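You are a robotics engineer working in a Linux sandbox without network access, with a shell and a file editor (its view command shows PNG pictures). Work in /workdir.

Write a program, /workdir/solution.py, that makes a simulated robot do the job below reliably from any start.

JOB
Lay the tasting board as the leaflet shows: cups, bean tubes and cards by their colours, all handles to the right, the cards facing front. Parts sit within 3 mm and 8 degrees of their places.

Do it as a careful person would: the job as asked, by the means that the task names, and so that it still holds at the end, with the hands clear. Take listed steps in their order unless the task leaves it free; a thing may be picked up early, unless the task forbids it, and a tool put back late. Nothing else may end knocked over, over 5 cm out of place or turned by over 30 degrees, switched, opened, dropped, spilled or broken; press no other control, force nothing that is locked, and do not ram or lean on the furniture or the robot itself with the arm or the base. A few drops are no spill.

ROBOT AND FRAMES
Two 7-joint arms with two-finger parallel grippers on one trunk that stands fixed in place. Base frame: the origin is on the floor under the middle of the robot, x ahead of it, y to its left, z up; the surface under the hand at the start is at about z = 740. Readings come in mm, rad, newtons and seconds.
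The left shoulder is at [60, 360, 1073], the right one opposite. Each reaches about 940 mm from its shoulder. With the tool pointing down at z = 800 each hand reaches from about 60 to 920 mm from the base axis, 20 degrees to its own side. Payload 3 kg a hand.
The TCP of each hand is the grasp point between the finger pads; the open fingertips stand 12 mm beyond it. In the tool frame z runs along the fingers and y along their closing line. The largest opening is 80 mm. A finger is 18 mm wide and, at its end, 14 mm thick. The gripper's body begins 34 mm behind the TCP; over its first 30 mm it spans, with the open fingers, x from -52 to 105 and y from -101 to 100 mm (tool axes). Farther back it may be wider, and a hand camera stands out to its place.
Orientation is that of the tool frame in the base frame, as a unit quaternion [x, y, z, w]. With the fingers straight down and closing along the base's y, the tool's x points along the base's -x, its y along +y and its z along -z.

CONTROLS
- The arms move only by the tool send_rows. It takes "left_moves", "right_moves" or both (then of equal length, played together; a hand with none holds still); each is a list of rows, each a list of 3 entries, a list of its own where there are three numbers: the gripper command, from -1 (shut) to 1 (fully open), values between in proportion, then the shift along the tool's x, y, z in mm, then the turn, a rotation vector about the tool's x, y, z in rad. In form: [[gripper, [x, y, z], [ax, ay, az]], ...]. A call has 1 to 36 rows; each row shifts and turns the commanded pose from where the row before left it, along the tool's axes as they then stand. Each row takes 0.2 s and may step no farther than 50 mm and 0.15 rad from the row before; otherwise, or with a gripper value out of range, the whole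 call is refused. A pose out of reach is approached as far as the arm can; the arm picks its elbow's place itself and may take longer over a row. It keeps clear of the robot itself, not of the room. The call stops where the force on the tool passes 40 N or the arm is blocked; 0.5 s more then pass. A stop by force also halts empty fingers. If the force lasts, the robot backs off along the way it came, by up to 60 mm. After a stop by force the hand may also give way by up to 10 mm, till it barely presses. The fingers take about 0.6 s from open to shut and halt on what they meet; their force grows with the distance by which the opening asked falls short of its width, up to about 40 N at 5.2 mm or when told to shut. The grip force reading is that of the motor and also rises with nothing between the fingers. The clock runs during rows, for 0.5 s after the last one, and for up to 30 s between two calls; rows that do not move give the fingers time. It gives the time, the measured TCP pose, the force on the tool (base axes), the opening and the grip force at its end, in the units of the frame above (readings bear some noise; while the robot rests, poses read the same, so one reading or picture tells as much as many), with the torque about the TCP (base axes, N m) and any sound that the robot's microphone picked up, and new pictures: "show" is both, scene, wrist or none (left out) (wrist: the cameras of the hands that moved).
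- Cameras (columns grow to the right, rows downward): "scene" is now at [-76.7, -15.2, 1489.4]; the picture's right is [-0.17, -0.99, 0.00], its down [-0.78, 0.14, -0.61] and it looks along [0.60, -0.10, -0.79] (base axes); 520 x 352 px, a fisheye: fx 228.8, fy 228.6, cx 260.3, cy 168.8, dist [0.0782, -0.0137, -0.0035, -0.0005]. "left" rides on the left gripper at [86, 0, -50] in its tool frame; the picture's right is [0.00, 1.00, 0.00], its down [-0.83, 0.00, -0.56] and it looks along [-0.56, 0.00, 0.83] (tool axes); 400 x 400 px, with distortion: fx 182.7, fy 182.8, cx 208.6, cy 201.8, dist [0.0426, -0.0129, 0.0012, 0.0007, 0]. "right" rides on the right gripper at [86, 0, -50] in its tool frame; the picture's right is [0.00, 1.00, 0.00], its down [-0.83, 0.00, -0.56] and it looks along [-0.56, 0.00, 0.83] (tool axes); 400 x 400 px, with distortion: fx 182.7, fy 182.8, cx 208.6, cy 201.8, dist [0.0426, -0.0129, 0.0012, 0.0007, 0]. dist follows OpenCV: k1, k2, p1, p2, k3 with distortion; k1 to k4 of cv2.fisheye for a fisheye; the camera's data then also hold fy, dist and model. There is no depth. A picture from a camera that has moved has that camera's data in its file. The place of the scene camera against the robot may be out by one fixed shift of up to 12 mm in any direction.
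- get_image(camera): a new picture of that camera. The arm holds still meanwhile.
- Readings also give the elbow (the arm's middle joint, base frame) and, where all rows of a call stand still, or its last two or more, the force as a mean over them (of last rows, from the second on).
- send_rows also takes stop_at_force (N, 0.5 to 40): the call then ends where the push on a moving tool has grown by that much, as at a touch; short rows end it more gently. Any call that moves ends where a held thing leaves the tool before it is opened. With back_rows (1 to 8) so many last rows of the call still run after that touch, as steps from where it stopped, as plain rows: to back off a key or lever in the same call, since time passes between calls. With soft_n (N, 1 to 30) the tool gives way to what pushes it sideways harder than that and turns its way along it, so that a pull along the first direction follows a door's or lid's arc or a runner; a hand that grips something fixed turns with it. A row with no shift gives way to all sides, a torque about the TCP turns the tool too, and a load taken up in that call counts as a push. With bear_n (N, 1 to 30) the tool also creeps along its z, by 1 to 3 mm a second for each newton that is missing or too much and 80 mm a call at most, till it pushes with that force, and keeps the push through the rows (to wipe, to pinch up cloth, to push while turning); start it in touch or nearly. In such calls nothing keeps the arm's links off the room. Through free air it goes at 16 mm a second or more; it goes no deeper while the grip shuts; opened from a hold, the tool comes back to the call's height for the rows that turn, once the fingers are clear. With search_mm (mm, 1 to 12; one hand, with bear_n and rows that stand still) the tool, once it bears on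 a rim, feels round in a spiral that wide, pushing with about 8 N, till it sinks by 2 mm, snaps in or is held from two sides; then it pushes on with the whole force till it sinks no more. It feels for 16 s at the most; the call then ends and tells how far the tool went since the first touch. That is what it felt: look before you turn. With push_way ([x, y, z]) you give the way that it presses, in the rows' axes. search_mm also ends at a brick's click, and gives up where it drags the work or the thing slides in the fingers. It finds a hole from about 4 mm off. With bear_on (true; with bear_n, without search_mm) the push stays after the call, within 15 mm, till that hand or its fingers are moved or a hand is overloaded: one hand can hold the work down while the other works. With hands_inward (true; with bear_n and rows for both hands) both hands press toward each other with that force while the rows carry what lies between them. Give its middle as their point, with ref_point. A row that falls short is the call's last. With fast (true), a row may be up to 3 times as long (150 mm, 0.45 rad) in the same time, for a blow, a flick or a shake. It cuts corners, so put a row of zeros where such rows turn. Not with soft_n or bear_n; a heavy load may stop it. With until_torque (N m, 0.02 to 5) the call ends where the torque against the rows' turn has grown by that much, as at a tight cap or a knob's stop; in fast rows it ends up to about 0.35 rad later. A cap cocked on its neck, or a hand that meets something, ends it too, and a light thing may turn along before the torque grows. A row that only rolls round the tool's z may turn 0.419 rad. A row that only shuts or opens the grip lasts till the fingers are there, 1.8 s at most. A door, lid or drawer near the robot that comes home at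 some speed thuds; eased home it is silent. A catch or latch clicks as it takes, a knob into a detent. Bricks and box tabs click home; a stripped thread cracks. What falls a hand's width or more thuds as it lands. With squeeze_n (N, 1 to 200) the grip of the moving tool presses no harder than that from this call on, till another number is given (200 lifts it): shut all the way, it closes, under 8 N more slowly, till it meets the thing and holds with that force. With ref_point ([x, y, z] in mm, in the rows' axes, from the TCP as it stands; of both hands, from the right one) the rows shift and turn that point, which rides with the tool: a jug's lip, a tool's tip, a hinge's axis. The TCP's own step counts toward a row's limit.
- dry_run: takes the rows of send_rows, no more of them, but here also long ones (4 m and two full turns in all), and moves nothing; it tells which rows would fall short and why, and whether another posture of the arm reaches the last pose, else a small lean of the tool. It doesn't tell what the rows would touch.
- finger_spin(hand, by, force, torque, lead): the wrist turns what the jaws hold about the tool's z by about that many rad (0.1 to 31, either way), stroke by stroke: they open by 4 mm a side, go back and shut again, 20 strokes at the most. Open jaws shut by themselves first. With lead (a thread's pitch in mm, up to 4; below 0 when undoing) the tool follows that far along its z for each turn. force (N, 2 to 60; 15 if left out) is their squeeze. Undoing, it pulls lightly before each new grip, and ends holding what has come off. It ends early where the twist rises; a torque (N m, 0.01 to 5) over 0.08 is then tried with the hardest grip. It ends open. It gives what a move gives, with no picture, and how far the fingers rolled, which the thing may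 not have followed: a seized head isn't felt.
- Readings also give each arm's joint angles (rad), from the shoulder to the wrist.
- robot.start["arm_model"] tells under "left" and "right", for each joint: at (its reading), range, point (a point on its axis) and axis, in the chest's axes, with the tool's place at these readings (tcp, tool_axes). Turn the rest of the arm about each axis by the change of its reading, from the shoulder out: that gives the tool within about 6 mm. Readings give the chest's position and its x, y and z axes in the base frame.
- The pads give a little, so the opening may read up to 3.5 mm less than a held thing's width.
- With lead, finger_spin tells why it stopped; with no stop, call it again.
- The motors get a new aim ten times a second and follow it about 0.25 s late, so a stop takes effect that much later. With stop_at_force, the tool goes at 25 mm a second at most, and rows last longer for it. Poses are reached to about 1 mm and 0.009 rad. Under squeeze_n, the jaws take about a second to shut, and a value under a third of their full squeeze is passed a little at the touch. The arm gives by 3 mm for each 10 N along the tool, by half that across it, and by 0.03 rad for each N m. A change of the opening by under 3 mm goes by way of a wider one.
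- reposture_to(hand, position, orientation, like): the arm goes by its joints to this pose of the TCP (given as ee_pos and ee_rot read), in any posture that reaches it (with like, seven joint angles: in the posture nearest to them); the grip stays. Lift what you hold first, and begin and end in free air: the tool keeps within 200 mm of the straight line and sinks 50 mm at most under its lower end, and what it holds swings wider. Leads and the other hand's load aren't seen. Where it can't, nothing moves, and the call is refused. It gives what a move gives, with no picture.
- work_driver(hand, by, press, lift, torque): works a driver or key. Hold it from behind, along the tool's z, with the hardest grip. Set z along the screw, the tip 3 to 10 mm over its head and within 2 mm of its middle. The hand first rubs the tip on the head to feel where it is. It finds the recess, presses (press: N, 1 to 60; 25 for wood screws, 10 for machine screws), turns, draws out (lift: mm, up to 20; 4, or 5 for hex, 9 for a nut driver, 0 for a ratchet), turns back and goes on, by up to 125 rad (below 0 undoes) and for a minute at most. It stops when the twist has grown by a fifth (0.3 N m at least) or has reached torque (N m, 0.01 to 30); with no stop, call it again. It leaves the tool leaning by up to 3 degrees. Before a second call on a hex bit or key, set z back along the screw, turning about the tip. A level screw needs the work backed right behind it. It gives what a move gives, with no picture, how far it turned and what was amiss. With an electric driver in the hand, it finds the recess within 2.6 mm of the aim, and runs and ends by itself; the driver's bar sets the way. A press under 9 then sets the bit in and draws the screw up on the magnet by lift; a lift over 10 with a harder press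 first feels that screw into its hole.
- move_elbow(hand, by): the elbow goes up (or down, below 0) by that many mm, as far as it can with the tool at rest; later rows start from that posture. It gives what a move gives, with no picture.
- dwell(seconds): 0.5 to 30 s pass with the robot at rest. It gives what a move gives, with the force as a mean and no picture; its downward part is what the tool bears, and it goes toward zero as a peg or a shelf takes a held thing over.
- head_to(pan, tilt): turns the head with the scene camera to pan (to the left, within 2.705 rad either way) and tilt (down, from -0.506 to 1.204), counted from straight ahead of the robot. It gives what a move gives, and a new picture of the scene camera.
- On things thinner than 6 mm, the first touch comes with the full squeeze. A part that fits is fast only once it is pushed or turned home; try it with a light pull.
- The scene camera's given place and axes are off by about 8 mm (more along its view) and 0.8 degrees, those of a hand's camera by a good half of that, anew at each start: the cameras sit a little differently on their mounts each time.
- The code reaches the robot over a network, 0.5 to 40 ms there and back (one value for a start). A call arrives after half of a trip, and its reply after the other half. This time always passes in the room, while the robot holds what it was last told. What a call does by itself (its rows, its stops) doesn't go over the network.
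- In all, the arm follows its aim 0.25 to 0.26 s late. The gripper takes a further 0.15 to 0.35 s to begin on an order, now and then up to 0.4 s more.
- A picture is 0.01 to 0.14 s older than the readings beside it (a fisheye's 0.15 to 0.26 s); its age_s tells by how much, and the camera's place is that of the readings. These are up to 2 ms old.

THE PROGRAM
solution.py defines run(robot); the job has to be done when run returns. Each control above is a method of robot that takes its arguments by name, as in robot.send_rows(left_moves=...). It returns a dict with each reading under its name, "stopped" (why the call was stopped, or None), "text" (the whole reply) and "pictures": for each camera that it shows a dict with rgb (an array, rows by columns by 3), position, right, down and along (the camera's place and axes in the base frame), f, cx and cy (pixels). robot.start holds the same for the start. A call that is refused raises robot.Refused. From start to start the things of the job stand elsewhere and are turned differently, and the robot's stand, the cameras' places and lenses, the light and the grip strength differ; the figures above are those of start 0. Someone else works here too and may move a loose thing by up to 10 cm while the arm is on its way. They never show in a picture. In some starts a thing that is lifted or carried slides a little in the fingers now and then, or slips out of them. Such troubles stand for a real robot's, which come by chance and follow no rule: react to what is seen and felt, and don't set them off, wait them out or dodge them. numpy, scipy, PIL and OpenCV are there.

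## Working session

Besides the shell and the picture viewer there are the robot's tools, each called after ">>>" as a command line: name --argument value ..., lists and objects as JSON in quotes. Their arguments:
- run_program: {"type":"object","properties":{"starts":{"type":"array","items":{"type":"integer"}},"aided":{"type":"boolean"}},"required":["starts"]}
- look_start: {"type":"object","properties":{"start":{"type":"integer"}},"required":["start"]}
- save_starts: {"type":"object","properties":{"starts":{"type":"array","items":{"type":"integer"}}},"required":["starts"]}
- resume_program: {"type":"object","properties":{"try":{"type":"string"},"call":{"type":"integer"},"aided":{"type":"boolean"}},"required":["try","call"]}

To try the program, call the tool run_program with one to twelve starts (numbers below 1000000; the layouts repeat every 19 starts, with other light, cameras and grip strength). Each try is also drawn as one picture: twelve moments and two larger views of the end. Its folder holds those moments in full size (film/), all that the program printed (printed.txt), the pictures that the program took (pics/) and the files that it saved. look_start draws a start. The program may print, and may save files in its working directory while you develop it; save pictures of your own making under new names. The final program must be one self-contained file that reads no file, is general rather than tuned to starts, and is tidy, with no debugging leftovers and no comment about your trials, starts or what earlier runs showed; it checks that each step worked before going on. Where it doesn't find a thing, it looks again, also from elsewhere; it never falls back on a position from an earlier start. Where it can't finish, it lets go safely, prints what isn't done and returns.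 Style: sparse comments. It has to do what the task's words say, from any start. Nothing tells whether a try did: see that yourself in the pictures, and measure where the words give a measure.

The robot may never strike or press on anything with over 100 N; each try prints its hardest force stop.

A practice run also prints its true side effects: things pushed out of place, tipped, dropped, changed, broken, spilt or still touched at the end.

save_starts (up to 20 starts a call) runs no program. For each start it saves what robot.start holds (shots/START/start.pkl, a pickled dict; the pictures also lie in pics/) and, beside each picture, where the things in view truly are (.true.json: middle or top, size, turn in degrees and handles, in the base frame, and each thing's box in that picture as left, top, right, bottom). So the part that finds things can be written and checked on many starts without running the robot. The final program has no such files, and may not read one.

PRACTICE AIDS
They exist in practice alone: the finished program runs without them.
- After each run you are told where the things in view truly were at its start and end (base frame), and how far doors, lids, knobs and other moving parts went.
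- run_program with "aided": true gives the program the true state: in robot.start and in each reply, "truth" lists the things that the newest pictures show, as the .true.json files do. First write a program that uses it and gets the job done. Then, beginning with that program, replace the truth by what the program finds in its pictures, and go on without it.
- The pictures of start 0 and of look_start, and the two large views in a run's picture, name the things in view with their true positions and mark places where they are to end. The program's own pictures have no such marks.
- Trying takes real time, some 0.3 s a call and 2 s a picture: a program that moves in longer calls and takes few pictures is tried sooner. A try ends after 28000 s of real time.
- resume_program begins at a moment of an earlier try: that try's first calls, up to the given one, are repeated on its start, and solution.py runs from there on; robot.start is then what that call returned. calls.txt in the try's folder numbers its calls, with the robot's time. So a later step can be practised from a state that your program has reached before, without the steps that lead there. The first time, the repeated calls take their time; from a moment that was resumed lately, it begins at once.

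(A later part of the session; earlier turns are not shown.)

```bash
cd /workdir && ls && cat mk.sh && wc -l src/* && diff -r src old/src_044 && echo same; df -h . | tail -1
```

```text
chk.py
clean.py
dev.py
e1.py
endm.py
ev.py
exp
fa.py
inst_s.pkl
l_base.pkl
l_fa.pkl
lm.py
logm.pkl
mk.sh
mont.py
o.txt
o1.txt
o2.txt
old
pics
plot.py
pre.py
prev
replay.py
runs
scene.pkl
shots
solution.py
sp.pkl
spoonfits.pkl
src
start0
stops.txt
sub.py
t_a.py
t_b.py
t_c.py
t_cs.py
t_d.py
t_ds.py
t_el.py
t_f.py
t_f2.py
t_g.py
t_gs.py
t_h.py
t_inst.py
t_inst2.py
t_l.py
t_l2.py
t_lg.py
t_m.py
t_mem.py
t_n.py
t_o.py
t_o2.py
t_p.py
t_p2.py
t_q.py
t_q2.py
t_r.py
t_r2.py
t_r3.py
t_s.py
t_s2.py
t_sp.py
t_u.py
t_u2.py
t_u3.py
t_u4.py
t_u5.py
t_v.py
t_v2.py
t_v3.py
t_v4.py
t_w.py
t_x.py
t_y.py
t_y2.py
t_z.py
tf.sh
tp_cup.txt
tp_dish.txt
tp_glass.txt
tp_tube.txt
trace.txt
v
#!/bin/bash
# mk.sh [extra files]: builds solution.py (and clean.py for the offline tools)
cd /workdir && cat src/*.py > clean.py && cat src/*.py "$@" > solution.py && python -c "import solution" && wc -l solution.py
  127 src/a_head.py
  122 src/b_things.py
  210 src/c_arm.py
  228 src/d_view.py
  246 src/e_find.py
  259 src/f_scene.py
  309 src/g_plan.py
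  450 src/h_job.py
 1951 total
same
/dev/vda        252G  2.1G   80G   3% /
```

```bash
cd /workdir && cat src/h_job.py 2>/dev/null || cat src/h_job*
```

```text
# ---------------------------------------------------------------- the job

# Viewpoints for the left hand, mirrored for the right one: ahead of and beside the board's middle, height, yaw, pitch.
CALIBRATION_VIEWS = ((-20, 0, 260, 0, -25), (-20, 0, 240, 60, -15), (-20, 0, 240, -120, -15), (-20, 0, 220, -30, 12),
                     (-20, 60, 200, 0, -25))
SURVEY_VIEWS = ((-140, 70, -22), (-140, 220, -22), (0, 280, -22), (150, 250, -22), (160, 390, -22), (270, 330, -6),
                (280, 420, -6), (270, 510, -6), (150, 530, -22), (0, 540, -22), (0, 410, -22), (-140, 370, -22),
                (-140, 510, -22))   # ahead, beside and pitch
SEARCHES = ((50, 25, FAIR_MATCH), (-35, -25, FAINT_MATCH))  # offset, yaw and least match of further surveys
BOARD_VIEWS = np.array([[-170, 70, 0], [-170, -80, 0], [-20, -80, 0], [-20, 70, 0], [150, 70, 0], [150, -80, 0]])
# The distance and angle within which a part counts as seated.
SEATED = {kind: (2.4, 6.0) for kind in ORDER} | {"card": (2.6, 7.7), "spoon": (1.9, 4.0)}
UPRIGHT = (2.6, 3.5)
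PROBES = [(0, 0), (0, 0), (0, 1), (0, -1), (1.2, 0), (-1.2, 0), (1.2, 1.5), (-1.2, -1.5), (1.2, -1.5), (-1.2, 1.5),
          (0, 2.5), (0, -2.5), (2.8, 0), (-2.8, 0)]


@dataclass
class Place:
    kind: str
    column: str
    tries: int = 0
    searches: int = 0

    def takes(self, part):
        return part.kind == self.kind and part.colour in (None, self.column)

    def has_hope(self):
        return self.tries < 18 and self.searches <= len(SEARCHES)

    def rank(self):
        """Within a step of the leaflet, a place that gives trouble waits for the others."""
        return ORDER.index(self.kind), self.tries // 4


class Job:
    def __init__(self, robot):
        self.places = [Place(kind, column) for kind in ORDER for column in (["blue"] if kind == "dish" else COLUMNS)]
        self.arms = [Arm(robot, name) for name in SIDE]
        self.scene = Scene()
        self.planner = Planner(self.scene, self.arms)

    # ------------------------------------------------------------ moving and looking

    def make_room(self, arm):
        for other in self.arms:
            if other is not arm and gap(other.aim, other.home) > 30:
                self.travel(other, other.home)

    def travel(self, arm, goal):
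        if goal is not arm.home:
            self.make_room(arm)
        if arm.load is None:
            arm.unwind_wrist()
        for leg in self.planner.route(arm, goal):
            arm.raise_elbow()
            arm.run(leg)

    def pictures(self, arm, viewpoints):
        views = []
        for viewpoint in viewpoints:
            viewpoint[1, 3] = np.clip(viewpoint[1, 3], *(self.scene.ends + (170, -170)))
            try:
                self.travel(arm, viewpoint)
            except Trouble as why:
                print(why)
            views.append(arm.look())
        return views

    def look_round(self, centre, height, spread):
        arm = min(self.arms, key=lambda a: norm(a.shoulder[:2] - centre[:2]))
        targets = np.r_[ring(spread, 0, 4), [[0, 0, 0]]] + (centre[0] + 10, centre[1], self.scene.table)
        return self.pictures(arm, [arm.viewpoint(target, height, 0, -24) for target in targets])

    def look_over_table(self, offset=0.0, yaw=0.0):
        x, y, z = *self.scene.board[:2, 3], self.scene.table
        return [view for arm in self.arms for view in self.pictures(arm, [
            arm.viewpoint((x + ahead + offset, y + (aside + offset) * arm.side, z), 245, yaw * arm.side, pitch)
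            for ahead, aside, pitch in SURVEY_VIEWS])]

    def spot_board(self):
        for x, y in ((560, 30), (560, -250), (560, 300), (400, 0), (720, 0)):
            arm = self.arms[y < 0]
            views = self.pictures(arm, [arm.viewpoint((x, y, self.scene.table), 420, 0, -14)])
            board, contrast = guess_board(views, self.scene.table + BOARD_THICK)
            if contrast > 0.095:
                yield board

    def find_board(self):
        """Locates the board and, with it as the gauge, the hands' cameras; returns the pictures of it."""
        for rough in self.spot_board():
            views = [view for arm in self.arms for view in self.pictures(arm, [
                arm.viewpoint(rough[:3, 3] + (ahead, aside * arm.side, 0), height, yaw * arm.side, pitch)
                for ahead, aside, height, yaw, pitch in CALIBRATION_VIEWS])]
            rough = guess_board(views, rough[2, 3])[0]
            for half_turn in (180, 0):
                for arm in self.arms:
                    arm.mount = np.eye(4)
                board, share = fit_board(views, rough @ turn(z=half_turn), self.arms)
                if share > 0.75:
                    self.scene.board = board
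                    for view in views:
                        if view.arm.white is None:
                            view.arm.white = colour_cast([v for v in views if v.arm is view.arm], board)
                        view.mask_fingers()
                    return views
        raise Trouble("the board was not found")

    def inspect(self):
        """Measures the board and what is on it anew."""
        scene = self.scene
        for rough in itertools.chain([scene.board], self.spot_board()):
            targets = apply(rough, BOARD_VIEWS) + (20, 0, 0)
            views = [view for arm in self.arms for view in self.pictures(arm, [
                arm.viewpoint(target, 230, 0, -24) for target in targets if (target[1] > 0) == (arm.side > 0)])]
            guess = guess_board(views, rough[2, 3])[0]
            board, share = best_of(fit_board(views, T) for T in (rough, guess, guess @ turn(z=180)))
            if share > 0.55 or share > 0.35 and gap(board, guess) < 8:
                scene.move_board(board)
                return self.take_stock(views, scene.over_board(FLOOR_PLAN, 60))
        raise Trouble("the board was lost from sight")

    def survey(self):
        scene = self.scene
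        views = self.find_board()
        behind = shift(scene.board[0, 3] + 170, scene.board[1, 3], scene.table + 7) @ turn(z=-90)
        leaflet, value = find_leaflet(views, behind)
        if value < 0.3:
            views += self.look_round(behind[:3, 3], 420, 120)
            leaflet, value = find_leaflet(views, behind)
        if value < 0.3:
            raise Trouble("the leaflet, which stands in the hands' way, was not found")
        scene.fixtures = apply(leaflet, LEAFLET_SURFACE)
        views += self.look_over_table()
        scene.map_table(views, leaflet)
        self.take_stock(views, scene.open, FAIR_MATCH)

    def take_stock(self, views, region, least=CLEAR_MATCH):
        """Measures the parts that are known in the region, and searches it for those that are missing.

        A doubtful find counts only if it reaches the least match and the region shows nothing better.
        """
        scene = self.scene
        for part in scene.known():
            if scene.is_phantom(part.kind, part.pose) or scene.floats(part):
                part.last_seen, part.pose = part.points(), None
            elif region[cells(part.centre())] and len(best_views(views, part.centre(), 3)) == 3:
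                pose, match = scene.measure(part, part.pose, views)
                distance, _ = deviation(part.kind, pose, part.pose)
                needed = np.interp(distance, (3, 3.1, 12), (FAINT_MATCH, FAIR_MATCH, CLEAR_MATCH))
                part.last_seen, part.pose = part.points(), pose if match > needed else None
        missing = [part for part in scene.parts if part.pose is None]
        for _, group in itertools.groupby(missing, str):
            group, doubtful = list(group), []
            for pose, match in scene.search(group[0], views, region, len(group))[:len(group) + 3]:
                if group and match < CLEAR_MATCH:
                    closer = self.look_round((pose @ middle(group[0].kind))[:3, 3], 190, 55)
                    pose, match = scene.measure(group[0], pose, closer)
                if group and match >= CLEAR_MATCH:
                    group.pop().pose = pose
                elif match > least:
                    doubtful.append((match, pose))
            for part, (_, pose) in zip(group, sorted(doubtful, key=lambda result: -result[0])):
                part.pose = pose

    def review(self, centre):
        self.take_stock(self.look_round(centre, 250, 85), norm(FLOOR_PLAN[..., :2] - centre[:2]) < 190)

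    def sight(self, arm, part, needed, tolerance):
        """Checks in a new picture that the part is where it is thought to be, and trims its pose."""
        view, spread = arm.look(), (3, 3, 0, 0, 0, spin_spread(part.kind, part.pose, 2))
        if is_edge_on(part, part.pose, view):
            return
        seen, match = fit(part, part.pose, [view], spread, hidden=self.scene.hidden(part.kind, part.pose), prior=0.02)
        distance, angle = deviation(part.kind, seen, part.pose)
        if match < needed or match > FAIR_MATCH and (distance > tolerance or angle > 2.5 * tolerance):
            raise Trouble(f"the {part} may not be where it should be")
        part.pose = blend(part.pose, seen, np.clip((match - 0.5) / 1.1, 0, 0.8))

    # ------------------------------------------------------------ carrying one part

    def check_grip(self, arm, grasp):
        if not max(grasp.width - 9, 0.4 * grasp.width) < arm.width() < grasp.width + 5:
            arm.load.pose, arm.load = arm.pose() @ arm.held, None
            raise EmptyHand(f"the {arm.name} hand holds nothing")

    def take(self, part, plan):
        arm, grasp, trust = plan.arm, plan.grasp, part.trust
        self.travel(arm, shift(z=70) @ part.pose @ grasp.tool)
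        arm.raise_elbow()
        self.sight(arm, part, FAIR_MATCH / trust, 3 * trust)
        tool = part.pose @ grasp.tool
        arm.opening = plan.take_opening
        arm.move(shift(z=max(part.points()[:, 2].max() - tool[2, 3] + 24, 25)) @ tool, step=25)
        arm.settle(tool)
        if not arm.feel_down(tool[2, 3] - (1.8 if is_face_down(part.kind, part.pose) or grasp.beyond == 1 else 0.6)):
            arm.settle(tool, 1.0)
        if arm.pose()[2, 3] - tool[2, 3] > max(grasp.beyond - 2, 3):
            self.planner.blocked.append(tool)
            raise Trouble(f"something is in the way at the {part}")
        self.sight(arm, part, 0.7 * FAINT_MATCH / trust ** 2, 3.5 * trust)
        arm.set_fingers(0)
        held = inv(arm.pose()) @ part.pose
        arm.load, arm.held, arm.gravity = part, shift(y=-apply(held, grasp.contact[None])[0, 1]) @ held, -tool[2, :3]
        try:
            self.check_grip(arm, grasp)
        except EmptyHand:
            self.planner.shunned[arm].append(tool)
            self.scene.doubt(part)
            raise
        self.scene.vacate(part.kind, part.pose)
        arm.move(shift(z=22) @ arm.aim, step=8)

    def follow_seat(self, view, goal):
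        """The goal on the board as this picture shows it."""
        board, share = fit_board([view], self.scene.board, reaches=(3, 2))
        seen = board @ inv(self.scene.board) @ goal
        if share < 0.2 or gap(seen, goal) > 3:
            raise SeatMissed(f"the board may not be where the {view.arm.name} hand expects it")
        return blend(goal, seen, 0.7) if share > 0.45 else goal

    def put(self, plan, goal):
        """Takes the load to the goal and lowers it there, trying again nearby while it catches on a rim."""
        arm, part, scene = plan.arm, plan.arm.load, self.scene
        is_seat = scene.over_board(goal[:3, 3]) and lean(goal) < 30
        depth = max(scene.hidden(part.kind, goal) + 3, 0)
        self.travel(arm, goal @ inv(arm.held))
        for count, probe in enumerate(PROBES):
            self.check_grip(arm, plan.grasp)
            if count % 4 < 2:
                view = arm.look()
                arm.held = fit_load(part, arm.held, view, unit(np.linspace(arm.gravity, -view.tool[2, :3], 3)))
                if is_seat and not count:
                    goal = self.follow_seat(view, goal)
            tool = shift(*turn(z=heading(goal))[:2, :2] @ probe) @ goal @ inv(arm.held)
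            arm.move(shift(z=max(arm.aim[2, 3] - tool[2, 3], depth + 8)) @ tool, step=8)
            why = arm.feel_down(tool[2, 3] + depth + 3.5, force=8, step=5)
            if not why:
                arm.settle(tool, 0.4)
                why = arm.feel_down(tool[2, 3] - 3, force=5, step=2)
            self.check_grip(arm, plan.grasp)
            if arm.pose()[2, 3] - tool[2, 3] < max(depth - 8, 4 if depth > 5 else 9):
                if part.kind == "spoon":
                    arm.follow([shift(z=0.8) @ arm.aim])
                    arm.settle(tool, 0.3)
                return goal
            arm.move(shift(z=12) @ arm.aim, step=8)
            if why == OUT_OF_REACH:
                raise Trouble(f"the {arm.name} arm does not reach down with the {part}")
        raise SeatMissed(f"the {part} does not go down")

    def let_go(self, arm, opening):
        arm.load = None
        arm.set_fingers(opening)
        arm.move(shift(z=25) @ arm.aim, step=8)
        arm.move(shift(z=45) @ arm.aim, step=25)
        arm.set_fingers(FULL_OPENING)

    def carry(self, part, plan):
        arm, origin = plan.arm, part.pose
        try:
            self.take(part, plan)
            goal = self.put(plan, plan.goal)
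            part.pose, part.trust = goal @ inv(plan.goal) @ plan.rest, 1.0
            if lean(inv(goal) @ part.pose) > 45:
                return self.topple(part, plan)
            self.let_go(arm, plan.put_opening)
            self.sight(arm, part, FAIR_MATCH, SEATED[part.kind][0])
        except Trouble:
            self.back_off(plan, origin)
            self.review(part.centre())
            part.trust = 1.6 * part.trust if part.pose is not None and gap(part.pose, origin) < 2.5 else 1.0
            raise

    def topple(self, part, plan):
        """Lets a spoon that stands on its tip swivel in a light grip until it falls face up."""
        arm = plan.arm
        try:
            arm.follow(list(part.pose @ shift(*SWIVEL.T) @ inv(part.pose) @ arm.aim), squeeze_n=8)
            self.let_go(arm, plan.put_opening)
        finally:
            arm.follow([arm.aim], squeeze_n=200)
        self.review(part.centre())

    def slide(self, part, goal):
        """Draws a flat part that cannot be gripped along under the shut fingertips."""
        arm, tool = self.planner.press(part, goal)
        self.travel(arm, shift(z=70) @ tool)
        arm.set_fingers(0)
        try:
            arm.move(shift(z=14) @ tool, step=20)
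            arm.settle(tool)
            arm.feel_down(tool[2, 3] - 4, step=2)
            if abs(arm.pose()[2, 3] - tool[2, 3]) < 5:
                end = goal @ inv(part.pose) @ arm.pose()
                end[2, 3] = arm.aim[2, 3]
                arm.follow(paced(arm.unwound(arm.aim, end), max(gap(goal, part.pose) / 15, 1)), bear_n=4)
                arm.settle(end, 0.4, bear_n=4)
                part.pose = goal
            else:
                self.planner.blocked.append(tool)
        finally:
            self.let_go(arm, 0)
        self.review(part.centre())

    def back_off(self, plan, origin):
        """Frees the hand after a failed step; a part that it still holds goes back where it came from."""
        arm, part = plan.arm, plan.arm.load
        try:
            if part is not None:
                self.check_grip(arm, plan.grasp)
                self.planner.shunned[arm].append(plan.goal @ plan.grasp.tool)
                self.put(plan, origin)
        except Trouble as why:
            print(why)
            if arm.load is not None:
                arm.feel_down(arm.pose()[2, 3] + self.scene.table - lowest(part.kind, arm.pose() @ arm.held) - 5)
        if arm.load is not None:
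            part.pose = arm.pose() @ arm.held
        if arm.opening < FULL_OPENING:
            self.let_go(arm, max(arm.opening, plan.put_opening))

    # ------------------------------------------------------------ laying the board

    def is_seated(self, part, column, limits=None):
        error = deviation(part.kind, part.pose, self.scene.seat(part.kind, column))
        return all(np.less(error, limits or SEATED[part.kind]))

    def candidates(self, place):
        """The parts that may go to this place, nearest first; one that is already near it is the only one."""
        seat = self.scene.seat(place.kind, place.column)
        others = [other for other in self.places if other is not place]
        free = [part for part in self.scene.known() if place.takes(part) and not any(
            other.takes(part) and self.is_seated(part, other.column, (15, 180)) for other in others)]
        free.sort(key=lambda part: gap(part.pose, seat))
        return free[:1] if free and gap(free[0].pose, seat) < 60 else free

    def feasible(self, part, propose):
        """The first proposed plan that the arm can follow, or None."""
        for _ in range(8):
            plan = propose(part)
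            if plan is None:
                break
            take, put = part.pose @ plan.grasp.tool, plan.goal @ plan.grasp.tool
            way = shift(z=70) @ take, take, shift(z=40) @ take, shift(z=40) @ put, put, shift(z=70) @ put
            self.make_room(plan.arm)
            if plan.arm.can_reach(*way):
                return plan
            self.planner.shunned[plan.arm].append(put if plan.arm.can_reach(*way[:3]) else take)
        return None

    def choose(self, parts, seat):
        """The first of the parts that can go straight to the seat, else the first that can get there at all."""
        for with_halts, part in itertools.product((False, True)[len(parts) == 1:], parts):
            plan = self.feasible(part, partial(self.planner.plan, seat=seat, with_halts=with_halts))
            if plan is not None and (with_halts or plan.cost < 9):
                return part, plan
        return parts[0], None

    def dig_out(self, part):
        """Sets aside the parts that keep the hand from this one, and then the part itself."""
        self.scene.holders.clear()
        for _ in range(5):
            other = (self.planner.blockers(part) + [part])[0]
            plan = self.feasible(other, self.planner.aside)
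            if plan is None:
                self.scene.doubt(part)
                self.review(part.centre())
                raise Trouble(f"no way was found to move the {other}")
            try:
                self.carry(other, plan)
            except Trouble as why:
                print(why)
            if part.pose is None or other is part and gap(part.pose, plan.goal) < 60:
                return

    def advance(self, place):
        """Takes one step towards filling the place."""
        scene, seat = self.scene, self.scene.seat(place.kind, place.column)
        parts = self.candidates(place)
        if not parts:
            place.searches += 1
            if place.searches <= len(SEARCHES):
                offset, yaw, least = SEARCHES[place.searches - 1]
                self.take_stock(self.look_over_table(offset, yaw), scene.open, least)
            return
        part = parts[0]
        for other in scene.known(without=part):
            if collide(Part(part.kind, pose=seat), other):
                return self.dig_out(other)
        is_in_groove = self.is_seated(part, place.column, (7, 9)) and part.points()[:, 2].max() < seat[2, 3] + 7.5
        if part.kind == "spoon" and is_in_groove and self.planner.press(part, seat):
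            return self.slide(part, seat)
        part, plan = self.choose(parts, seat)
        if plan is None:
            place.tries += 3
            goal = self.planner.open_ground(part)
            return self.dig_out(part) if goal is None else self.slide(part, goal)
        self.carry(part, plan)
        if part.kind == "card" and place.tries > 1:
            self.review(part.centre())      # one that fell on its face may now be upside down

    def unfinished(self, limits=None):
        return [place for place in self.places if not any(
            place.takes(part) and self.is_seated(part, place.column, limits) for part in self.scene.known())]

    def next_place(self):
        """A card that leans in its slot is barely in place, so it is set again before the next step begins."""
        places = self.unfinished()
        if not any(place.tries for place in self.places if place.kind != "card"):
            places += [place for place in self.unfinished(UPRIGHT) if 0 < place.tries < 12]
        return min(filter(Place.has_hope, places), key=Place.rank, default=None)

    def work(self):
        for arm in self.arms:
            self.travel(arm, arm.home)
        self.survey()
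        for _ in range(3):
            for place in self.places:
                place.tries = place.searches = 0
            self.scene.missed.clear()
            while place := self.next_place():
                place.tries += 1
                try:
                    self.advance(place)
                except Trouble as why:
                    print(why)
                    if isinstance(why, SeatMissed):
                        self.inspect()
            self.inspect()
            if not self.unfinished():
                break

    def finish(self):
        for arm in self.arms:
            try:
                self.travel(arm, arm.home)
            except Trouble as why:
                print(why)
        left = [f"{place.kind} of the {place.column} column" for place in self.unfinished((3, 8))]
        print("Not done: " + ", ".join(left) if left else "The board is laid.")


def run(robot):
    job = Job(robot)
    try:
        job.work()
    except (Trouble, robot.Refused) as why:
        print("Gave up:", why)
    job.finish()
```

```bash
cd /workdir && cat src/a_head.py src/c_arm.py
```

```text
"""Lays the tasting board in the leaflet's order: cards, tubes, glasses, sugar dish, cups, spoons.

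Lengths are in mm, angles in degrees, poses are 4 x 4 matrices in the base frame.
The board's frame lies in the middle of its top, x to its right and y to its back.
"""
import itertools
from contextlib import suppress
from dataclasses import dataclass
from functools import cached_property, partial

import cv2
import numpy as np
from scipy import ndimage
from scipy.optimize import least_squares
from scipy.spatial import cKDTree
from scipy.spatial.transform import Rotation


class Trouble(Exception):
    """A step did not work."""


class EmptyHand(Trouble):
    """The fingers closed on nothing, or lost what they held."""


class SeatMissed(Trouble):
    """The board may no longer be where it was."""


# ---------------------------------------------------------------- geometry

def norm(v):
    return np.linalg.norm(v, axis=-1)


def unit(v):
    return v / np.maximum(norm(v), 1e-9)[..., None]


def wrap(angle):
    return (angle + 180) % 360 - 180


def shift(x=0.0, y=0.0, z=0.0):
    v = np.stack(np.broadcast_arrays(x, y, z), -1)
    T = np.tile(np.eye(4), v.shape[:-1] + (1, 1))
    T[..., :3, 3] = v
    return T


def turn(x=0.0, y=0.0, z=0.0):
    v = np.stack(np.broadcast_arrays(x, y, z), -1)
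    T = np.tile(np.eye(4), v.shape[:-1] + (1, 1))
    T[..., :3, :3] = Rotation.from_rotvec(v.reshape(-1, 3), degrees=True).as_matrix().reshape(v.shape + (3,))
    return T


def inv(T):
    return np.linalg.inv(T)


def apply(T, points):
    return points @ np.swapaxes(T[..., :3, :3], -1, -2) + T[..., None, :3, 3]


def rotvec(T):
    return Rotation.from_matrix(T[..., :3, :3]).as_rotvec(degrees=True)


def heading(T):
    return np.degrees(np.arctan2(T[..., 1, 0] - T[..., 0, 1], T[..., 0, 0] + T[..., 1, 1]))


def lean(T):
    return np.degrees(np.arccos(np.clip(T[..., 2, 2], -1, 1)))


def gap(A, B):
    return norm(A[..., :3, 3] - B[..., :3, 3])


def blend(A, B, share):
    step = inv(A) @ B
    return A @ shift(*share * step[:3, 3]) @ turn(*share * rotvec(step))


def grid(*axes):
    return np.stack(np.meshgrid(*axes, indexing="ij"), -1).reshape(-1, len(axes)).astype(float)


def spaced(lo, hi, step):
    return np.linspace(lo, hi, int(np.ceil(abs(hi - lo) / step)) + 1)


def ring(radius, z, count):
    a = (np.arange(count) + 0.5) * 2 * np.pi / count
    return np.c_[radius * np.cos(a), radius * np.sin(a), np.full(count, float(z))]


def maximise(value, spread, stages, count=160, prior=0.004):
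    """Cross-entropy search, drawn towards zero by the prior; value(x, stage) rates many rows of parameters at once."""
    random = np.random.default_rng(0)
    size = len(spread)
    mean, cov = np.zeros(size), np.eye(size)
    for stage in stages:
        x = random.multivariate_normal(mean, cov + 1e-5 * np.eye(size), count, method="cholesky")
        x[0] = mean
        x *= np.greater(spread, 0)
        best = x[np.argsort(prior * (x * x).sum(1) - value(x * spread, stage))[:count // 10]]
        mean = np.average(best, 0, np.arange(len(best), 0, -1.0) ** 2)
        cov = 0.1 * cov + 0.9 * np.cov(best.T)
    return mean * spread


def best_of(results):
    return max(results, key=lambda result: result[1])


DOWN = turn(y=180)


def tool_pose(position, yaw=0.0, pitch=0.0):
    """Fingers down; a positive pitch points them away from the camera's side."""
    return shift(*position) @ turn(z=yaw) @ DOWN @ turn(y=-pitch)


# ---------------------------------------------------------------- arms

SIDE = {"left": 1, "right": -1}
CAMERA_AT = np.array([86.0, 0.0, -50.0])
CAMERA_AXIS = np.array([-0.5623, 0.0, 0.8269])
FULL_OPENING = 80.0
OUT_OF_REACH = "out of reach"

# Palm, rear box, camera, its stalk and the wrist, as boxes in the tool frame.
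HAND_BOXES = np.array([[[-20, -102, -112], [20, 102, -35]], [[-53, -18, -86], [-20, 18, -46]],
                       [[74, -16, -86], [112, 16, -48]], [[20, -6, -100], [74, 6, -68]],
                       [[-70, -92, -165], [48, 48, -108]], [[-65, -65, -290], [65, 65, -165]]], float)


def box_skin(lo, hi, step):
    points = grid(*(spaced(a, b, step) for a, b in zip(lo, hi)))
    return points[((points == lo) | (points == hi)).any(1)]


HAND_SKIN = np.concatenate([box_skin(*box, step) for box, step in zip(HAND_BOXES, (21, 21, 21, 32, 45, 65))])


def finger_skin(opening):
    half = opening / 2
    return np.concatenate([grid([-9, 9], [s * half, s * (half + thick)], [z])
                           for s in (-1, 1) for z, thick in ((12, 14.5), (-5, 20), (-23, 26))])


def box_distance(offset, half):
    return norm(np.maximum(np.abs(offset) - half, 0))


def clearance(tool, points, opening):
    """Least distance to the points from the hand's body, and from its fingers."""
    q = (points - tool[:3, 3]) @ tool[:3, :3]
    q = q[(np.abs(q[:, 0] - 22) < 115) & (np.abs(q[:, 1]) < 125) & (q[:, 2] < 35)]
    body = box_distance(q[:, None] - HAND_BOXES.mean(1), np.ptp(HAND_BOXES, axis=1) / 2)
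    half = np.c_[np.full(len(q), 9.5), np.interp(q[:, 2], [-23, 12], [13, 7.3]), np.full(len(q), 23.5)]
    fingers = box_distance(np.c_[q[:, 0], np.abs(q[:, 1]) - opening / 2 - half[:, 1], q[:, 2] + 11.5], half)
    return body.min(initial=23), fingers.min(initial=23)


def wound(p):
    """Tool poses from rows of position, yaw and tilt."""
    x, y, z, yaw, roll, pitch = np.moveaxis(p, -1, 0)
    return shift(x, y, z) @ turn(z=yaw) @ DOWN @ turn(roll, pitch)


def paced(line, step):
    """Tool poses along a line of unwound poses, one a row, with a soft start and end."""
    legs = np.diff(line, axis=0)
    rows = np.r_[0, np.cumsum(np.maximum(norm(legs[:, :3]) / step, (np.abs(legs[:, 3]) + norm(legs[:, 4:])) / 8))]
    for count in itertools.count(1):
        speeds = np.minimum(np.minimum(np.arange(count), np.arange(count)[::-1]) + 1, 3) / 3
        if speeds.sum() >= rows[-1]:
            at = np.cumsum(speeds) / speeds.sum() * rows[-1]
            return list(wound(np.stack([np.interp(at, rows, column) for column in line.T], 1)))


class Arm:
    def __init__(self, robot, name):
        self.robot, self.name, self.side = robot, name, SIDE[name]
        self.shoulder = np.add(robot.start["chest position"], robot.start["arm_model"][name]["point"][0])
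        self.home = tool_pose((340, 400 * self.side, TABLE_ABOUT + 590))
        self.reply = robot.start
        self.aim = self.pose()
        self.opening = FULL_OPENING
        self.load = None            # the part in the fingers
        self.held = None            # its pose in the tool frame
        self.gravity = None         # the way down in the tool frame when it was taken
        self.mount = np.eye(4)      # the camera's true pose in the frame of its given one
        self.white = None           # the camera's colour cast

    def pose(self):
        T = shift(*self.reply[self.name + "_ee_pos"])
        T[:3, :3] = Rotation.from_quat(self.reply[self.name + "_ee_rot"]).as_matrix()
        return T

    def width(self):
        return self.reply[self.name + "_width"]

    def flange(self, tools):
        return tools[..., :3, 3] - 207 * tools[..., :3, 2] - self.shoulder

    def easiest_yaw(self, tools):
        flange = self.flange(tools)
        return np.degrees(np.arctan2(flange[..., 1], flange[..., 0])) - 45 * self.side

    def twist(self, tools):
        return wrap(heading(tools @ DOWN) - self.easiest_yaw(tools))

    def strain(self, tools):
        """A cost for each tool pose: 0 in easy reach, infinite where the arm cannot get."""
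        flange, z = self.flange(tools), tools[..., :3, 2]
        reach = np.hypot(norm(np.cross(flange, z)) - 88, (flange * z).sum(-1))
        outward = (unit(flange[..., :2]) * z[..., :2]).sum(-1)
        excess = np.maximum([(reach - 665) / 42, (360 - norm(flange)) / 55, (outward - 0.6) / 0.22], 0)
        cost = (excess ** 2).sum(0) + np.maximum(np.abs(self.twist(tools)) / 35 - 3.4, 0) ** 2
        return np.where((excess > 1).any(0), np.inf, cost + 5 * np.maximum(outward - 0.4, 0))

    def unwound(self, start, end):
        """Two poses as rows of position, yaw and tilt, with the yaw counted the way the wrist can turn."""
        ends = np.array([start, end])
        yaw = self.easiest_yaw(ends) + self.twist(ends)
        if abs(wrap(yaw[1] - yaw[0])) < 25:
            yaw[1] = yaw[0] + wrap(yaw[1] - yaw[0])
        return np.c_[ends[:, :3, 3], yaw, rotvec(inv(turn(z=yaw) @ DOWN) @ ends)[:, :2]]

    def rows(self, poses):
        """Rows through the poses, rounded as the robot rounds them, and the aim that they end at."""
        grip = float(np.clip(self.opening / 40 - 1, -1, 1))
        aim, rows = self.aim, []
        for pose in poses:
            step = inv(aim) @ pose
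            move, spin = step[:3, 3].round(1), np.radians(rotvec(step)).round(3)
            rows.append([grip, move.tolist(), spin.tolist()])
            aim = aim @ shift(*move) @ turn(*np.degrees(spin))
        return {self.name + "_moves": rows}, aim

    def can_reach(self, *tools):
        """Asks the robot whether the hand could go through these poses from where it is."""
        lines = (self.unwound(a, b) for a, b in zip((self.aim,) + tools, tools))
        poses = [T for line in lines for T in wound(np.linspace(*line, 4)[1:])]
        try:
            return "would fall short" not in self.robot.dry_run(**self.rows(poses)[0])["text"]
        except self.robot.Refused:
            return False

    def follow(self, poses, **options):
        """Runs through the poses, one a row; returns why it was stopped, if it was."""
        for first in range(0, len(poses), 36):
            rows, aim = self.rows(poses[first:first + 36])
            self.reply = self.robot.send_rows(**rows, **options)
            why = self.reply["stopped"] or (OUT_OF_REACH if OUT_OF_REACH in self.reply["text"] else None)
            self.aim = self.pose() if why else aim
            if why:
                return why
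        return None

    def run(self, poses):
        why = self.follow(poses + poses[-1:])
        if why:
            raise Trouble(f"the {self.name} arm stopped: {why}")

    def move(self, goal, step=44.0):
        self.run(paced(self.unwound(self.aim, goal), step))

    def legs(self, line):
        """Cuts a line of unwound poses into pieces over which the elbow creeps but little."""
        steps, twist = np.diff(line, axis=0), np.abs(self.twist(wound(line)))
        creep = norm(steps[:, 4:]) / 40 + np.diff(np.maximum(twist, 110)).clip(0) / 22
        if self.load is None:
            creep += norm(steps[:, :3]) / 400 + np.abs(np.diff(twist)) / 250
        creep = np.cumsum(creep)
        cuts = np.unique(np.r_[0, np.searchsorted(creep, spaced(0, creep[-1], 1)[1:-1]) + 1, len(steps)])
        return [line[first:last + 1] for first, last in zip(cuts, cuts[1:])]

    def raise_elbow(self):
        """The elbow creeps sideways as the arm moves, and could meet a wall."""
        across = unit(np.cross([0, 0, 1], self.flange(self.aim)))
        if abs((self.reply[self.name + "_elbow"] - self.shoulder) @ across) > 70:
            self.reply = self.robot.move_elbow(hand=self.name, by=200)

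    def unwind_wrist(self):
        """A wrist that has rolled over on the way back from pointing outward soon runs into its stops."""
        roll, bend = self.reply[self.name + "_joint angles"][4:6]
        if abs(roll) > 1.9 and bend < -0.25:
            self.follow(list(shift(z=spaced(20, 160, 20)) @ self.aim))
            with suppress(self.robot.Refused):
                self.reply = self.robot.reposture_to(hand=self.name, position=self.home[:3, 3].tolist(),
                                                     orientation=Rotation.from_matrix(self.home[:3, :3]).as_quat().tolist(),
                                                     like=self.robot.start[self.name + "_joint angles"])
                self.aim = self.pose()

    def set_fingers(self, opening):
        self.opening = opening
        for _ in range(3):
            if not self.follow([self.aim] * 3):
                return

    def settle(self, target, tolerance=0.5, **options):
        """Trims the aim sideways until the measured place is the target's."""
        for _ in range(4):
            error = target[:2, 3] - self.pose()[:2, 3]
            if norm(error) < tolerance:
                return
            self.follow([shift(*np.clip(0.7 * error, -3, 3)) @ self.aim], **options)

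    def feel_down(self, height, force=4.0, step=4.0):
        """Lowers the hand to that height or till it touches, slowly at the end; returns why it was stopped, if it was."""
        way = max(self.pose()[2, 3] - height, 0.1)
        quick = max(way - 5, 0)
        drops = np.r_[spaced(0, quick, step)[1:], spaced(quick, way, 1.3)[1:]]
        return self.follow(list(shift(z=-drops) @ self.aim), stop_at_force=force)

    def viewpoint(self, target, height, yaw=0.0, pitch=-20.0):
        """A tool pose in reach whose camera looks at the target from that height."""
        T = tool_pose((0, 0, 0), yaw, pitch)
        axis = T[:3, :3] @ CAMERA_AXIS
        T[:3, 3] = target + axis * height / axis[2] - T[:3, :3] @ CAMERA_AT
        for _ in range(60):
            if self.strain(T) < 0.5:
                break
            T[:2, 3] += 12 * unit(self.shoulder[:2] + (450, 0) - T[:2, 3])
        return T

    def look(self):
        return View(self.robot.get_image(camera=self.name)["pictures"][self.name], self)
```

```bash
cd /workdir && cat exp/sp.py; cat exp/hooks.py; cat chk.py; cat endm.py; ls runs | tail -20
```

```text
def run(robot):
    arm = Arm(robot, 'right'); arm.move(arm.home); rng = np.random.default_rng(1); out = open('sp.txt', 'w'); tally = {}
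    sp = [t for t in robot.start['truth'] if 'spoon' in t['name']]
    for n, t in enumerate(sp):
        for k in range(16):
            P = shift(*t['centre']) @ turn(z=t['yaw']); P[2, 3] = 756
            x = (32, 37)[k // 2 % 2]; opening = (23, 16)[k % 2]
            tool = P @ shift(0, rng.uniform(-1.2, 1.2), rng.uniform(-.6, .6)) @ tool_pose((x, 0, 2.2), 0, 0) @ shift(z=3.3 - 12)
            arm.opening = opening
            if not k: arm.move(shift(z=120) @ tool); arm.raise_elbow()
            arm.move(shift(z=25) @ tool, 25); arm.settle(tool)
            why = arm.feel_down(tool[2, 3] - 0.6)
            if not why: arm.settle(tool, 1.0)
            a = arm.pose(); f = arm.reply['right_force']
            if k < 2 and n == 0: cv2.imwrite(f'sp{k}.png', robot.get_image(camera='right')['pictures']['right']['rgb'][..., ::-1])
            arm.opening = 0; stop = arm.follow([arm.aim] * 3)
            tally.setdefault(opening, []).append(bool(stop))
            print(n, x, opening, 'touch' if why else '-', (inv(P) @ a)[:3, 3].round(1), f, '->', 'STOP' if stop else '', (inv(P) @ arm.pose())[:3, 3].round(1), arm.reply['right_force'], arm.width(), file=out, flush=True)
            if stop: arm.feel_down(a[2, 3] + 0.5)
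            arm.set_fingers(16); arm.move(shift(z=25) @ arm.aim, 8)
            if stop or k % 4 == 3: t = min([q for q in robot.get_image(camera='right')['truth'] if 'spoon' in q['name']], key=lambda q: norm(np.subtract(q['centre'], t['centre'])))
        arm.move(shift(z=95) @ arm.aim)
    print({k: (sum(v), len(v)) for k, v in tally.items()})


# ======== development hooks
import pickle, time, sys, traceback
LOG = []; TXT = open('trace.txt', 'w'); T0 = time.time(); JOB = []; COUNT = []; LIMIT = 6000
def note(*a):
    TXT.write(' '.join(str(np.round(x, 1).tolist() if isinstance(x, (np.ndarray, float, np.floating)) else x) for x in a) + '\n'); TXT.flush()
def print(*a):
    note('!!', *a); COUNT.append(1)
    if len(COUNT) > 30 or time.time() - T0 > LIMIT: raise SystemError('dev guard')
    if len(COUNT) < 4 or str(a[0])[:3] in ('The', 'Not', 'Gav'): sys.stdout.write(' '.join(map(str, a))[:110] + '\n')
def _look(self):
    r = self.robot.get_image(camera=self.name); f = sys._getframe(1); tag = f.f_code.co_name
    if tag in ('sight', 'pictures'):
        f = f.f_back; tag = f.f_code.co_name
    LOG.append(dict(tag=tag, hand=self.name, pic=r['pictures'][self.name], truth=r.get('truth'), tool=self.pose(), width=self.width(), held=self.held, load=self.load and (self.load.kind, self.load.colour),
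                    parts=[(p.kind, p.colour, p.pose) for p in JOB[0].scene.parts], board=JOB[0].scene.board, clock=self.reply['clock']))
    return View(r['pictures'][self.name], self)
Arm.look = _look
def _wrap(owner, name, after=None, before=None):
    old = getattr(owner, name) if owner else globals()[name]
    def new(*a, **k):
        state = before(*a, **k) if before else None
        r = old(*a, **k)
        if after: after(r, state, *a, **k)
        return r
    setattr(owner, name, new) if owner else globals().__setitem__(name, new)
def _fit(r, _, part, pose, views, *a, **k):
    if sys._getframe(2).f_code.co_name == 'sight': note('   sight', len(LOG) - 1, str(part), 'm', int(r[1] * 100), 'd', np.array(deviation(part.kind, r[0], pose)))
    FITS.append(r[1])
FITS = []
_wrap(None, 'fit', _fit)
_wrap(Job, '__init__', lambda r, s, self, robot: JOB.append(self))
_wrap(Job, 'find_board', lambda r, s, self: (LOG.append(dict(tag='board', board=self.scene.board, mounts={a.name: a.mount for a in self.arms}, white={a.name: a.white for a in self.arms})), note('board', self.scene.board[:3, 3], heading(self.scene.board))))
_wrap(Scene, 'map_table', lambda r, s, self, v, l: LOG.append(dict(tag='map', maps=(self.fixtures, self.inside.astype(np.float16), self.bare, self.open), ends=self.ends)))
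_wrap(Scene, 'search', lambda r, t, self, part, *a: note('  search', str(part), [(int(m * 100), *T[:3, 3].round().astype(int).tolist(), int(lean(T))) for T, m in r], int(time.time() - t), 's'), lambda *a: time.time())
_wrap(Scene, 'measure', lambda r, s, self, part, pose, views: sys._getframe(2).f_code.co_name == 'take_stock' and note('  measure', len(LOG) - 1, str(part), int(r[1] * 100), r[0][:3, 3], 'd', np.array(deviation(part.kind, r[0], pose))))
_wrap(Job, 'dig_out', None, lambda self, part: note('== DIG', str(part), [str(o) for o in self.planner.blockers(part)]))
_wrap(Job, 'feasible', lambda p, t, self, part, propose: p and note('== plan', p.arm.robot.n, str(part), p.arm.name, 'contact', p.grasp.contact, 'tilt', 180 - lean(part.pose @ p.grasp.tool), 180 - lean(p.goal @ p.grasp.tool), 'cost', p.cost, 'seat' if min(gap(p.goal, self.scene.seat(part.kind, c)) for c in COLUMNS) < 8 else 'HALT', p.rest[:3, 3], lean(p.rest), 'shun', sum(map(len, self.planner.shunned.values())), 'took', time.time() - t, 'real', int(time.time() - T0)), lambda *a: time.time())
def _load(r, _, part, held, view, downs):
    note('   load', len(LOG) - 1, 'm', [int(m * 100) for m in FITS], 'd', (r - held)[:3, 3], norm(rotvec(inv(held) @ r)), 'w', view.width)
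_wrap(None, 'fit_load', _load, lambda *a: FITS.clear())
_wrap(None, 'fit_board', lambda r, s, views, board, *a, **k: note('   board fit', len(views), int(r[1] * 100), (r[0] - board)[:2, 3]))
_wrap(Arm, 'feel_down', lambda r, s, self, h, **k: note('   down', self.pose()[2, 3] - h, (self.pose() - sys._getframe(2).f_locals.get('tool', self.pose()))[:2, 3], 'stop' if r else ''))
def _elbow(r, clock, self):
    if self.reply['clock'] != clock: note('   elbow', self.name, np.array(self.reply[self.name + '_elbow']), (self.pose() - self.aim)[:3, 3])
_wrap(Arm, 'raise_elbow', _elbow, lambda self: self.reply['clock'])
def _ran(r, s, self, poses):
    if gap(self.pose(), self.aim) > 2.5: note('   off', self.name, (self.pose() - self.aim)[:3, 3], rotvec(self.pose() @ inv(self.aim)))
_wrap(Arm, 'run', _ran)
_wrap(Job, 'slide', None, lambda self, part, seat: note('== nudge', str(part), part.pose[:3, 3], (inv(seat) @ part.pose)[:3, 3], heading(inv(seat) @ part.pose)))
ELB = []
class Spy:
    def __init__(s, robot): s.r = robot; s.n = 0; s.so = None
    def __getattr__(s, name):
        f = getattr(s.r, name)
        if name in ('start', 'Refused'): return f
        def g(**k):
            r = f(**k); s.n += 1
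            if name == 'send_rows':
                a = 'left' if 'left_moves' in k else 'right'; e = np.array(r[a + '_elbow']); arm = JOB[0].arms[a == 'right']; T = shift(*r[a + '_ee_pos']); T[:3, :3] = Rotation.from_quat(r[a + '_ee_rot']).as_matrix()
                ELB.append((s.n, a, len(k[a + '_moves']), arm.load is not None, arm.pose(), T, np.array(arm.reply[a + '_elbow']), e, arm.reply[a + '_joint angles'], r[a + '_joint angles']))
                if abs(e[1]) > 520 and len(k[a + '_moves']) > 6 or 'blocked' in (r['stopped'] or '') or 'out of reach' in r['text']: note('!!ELBOW', s.n, a, e, T[:3, 3], arm.twist(T), r[a + '_joint angles'], r['stopped'], 'out of reach' in r['text'])
            lines = r.get('text', '').split('\n'); so = [t for t in lines if t.startswith('stops so far')]
            if so and so != s.so:
                s.so = so; note('!!FORCE', s.n, name, sys._getframe(2).f_code.co_name, sys._getframe(3).f_code.co_name, so, r.get('stopped'), [(r[a + '_ee_pos'], r[a + '_force']) for a in SIDE])
            return r
        return g
_run = run
def run(robot):
    LOG.append(dict(tag='start', truth=robot.start.get('truth')))
    try: _run(Spy(robot))
    except SystemError: sys.stdout.write('dev guard')
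    except Exception: note(traceback.format_exc()); raise
    finally:
        import resource; note('real', int(time.time() - T0), 'rss', resource.getrusage(resource.RUSAGE_SELF).ru_maxrss // 1024, len(LOG)); pickle.dump(LOG, open('log.pkl', 'wb')); pickle.dump(ELB, open('elb.pkl', 'wb'))
# rows: start | board x y yaw | 15 x (x y [yaw]) in the reply's order
import sys,numpy as np
COL=(-136,-28,80); SE=[('card',0,82),('tube',28,30),('glass',-22,30),('cup',3.5,-38),('spoon',0,-87)]
for line in sys.stdin:
    if not line.strip(): continue
    n,b,*P=[np.array(p.split(),float) for p in line.split(',')]; best=None
    for dy in np.linspace(-.5,.5,11):
        a=np.radians(b[2]+dy); R=np.array([[np.cos(a),np.sin(a)],[-np.sin(a),np.cos(a)]]); out=[]
        for i,p in enumerate(P):
            k,x,y=SE[i%5]; q=R@(p[:2]-b[:2]); cols=COL if k in('glass','spoon') else [COL[i//5]]
            out.append((k,min(np.hypot(q[0]-c-x,q[1]-y) for c in cols),abs((p[2]-b[2]-dy+180)%360-180) if len(p)>2 else 0))
        s=sum(o[1]**2 for o in out)
        if best is None or s<best[0]: best=s,out
    print(int(n[0]),len(P),*[f"{k} {max(o[1] for o in best[1] if o[0]==k):.1f}/{max(o[2] for o in best[1] if o[0]==k):.0f}" for k,_,_ in SE])
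# endm.py runs...: the last close views of each run, for the dish and the cards' labels
import sys,glob,numpy as np,cv2
rows=[]
for r in sys.argv[1:]:
    F=sorted([f for f in glob.glob(r+'/pics/*.png') if 'scene' not in f],key=lambda f:int(f.split('/')[-1].split('_')[0]))[-6:]
    ims=[cv2.imread(f) for f in F]; import json
    ys=[json.load(open(f[:-4]+'.json'))['position'] for f in F]; o=np.argsort([-p[1]-0.3*p[0] for p in ys])
    im=np.hstack([cv2.resize(ims[i][40:330,30:380],None,fx=1.1,fy=1.1,interpolation=cv2.INTER_CUBIC) for i in (o[1],o[-1])]); cv2.putText(im,r.split('start')[1],(4,20),0,.7,(255,255,0),2); rows.append(im)
if len(rows)%2: rows.append(rows[0]*0)
cv2.imwrite('v/m.png',np.vstack([np.hstack(rows[i:i+2]) for i in range(0,len(rows),2)]))
041_start99
042_start103
042_start104
042_start105
042_start106
042_start107
042_start108
042_start109
042_start95
043_start105
044_start105
044_start110
044_start111
044_start112
044_start113
044_start114
044_start115
044_start116
045_start112
045_start115
```

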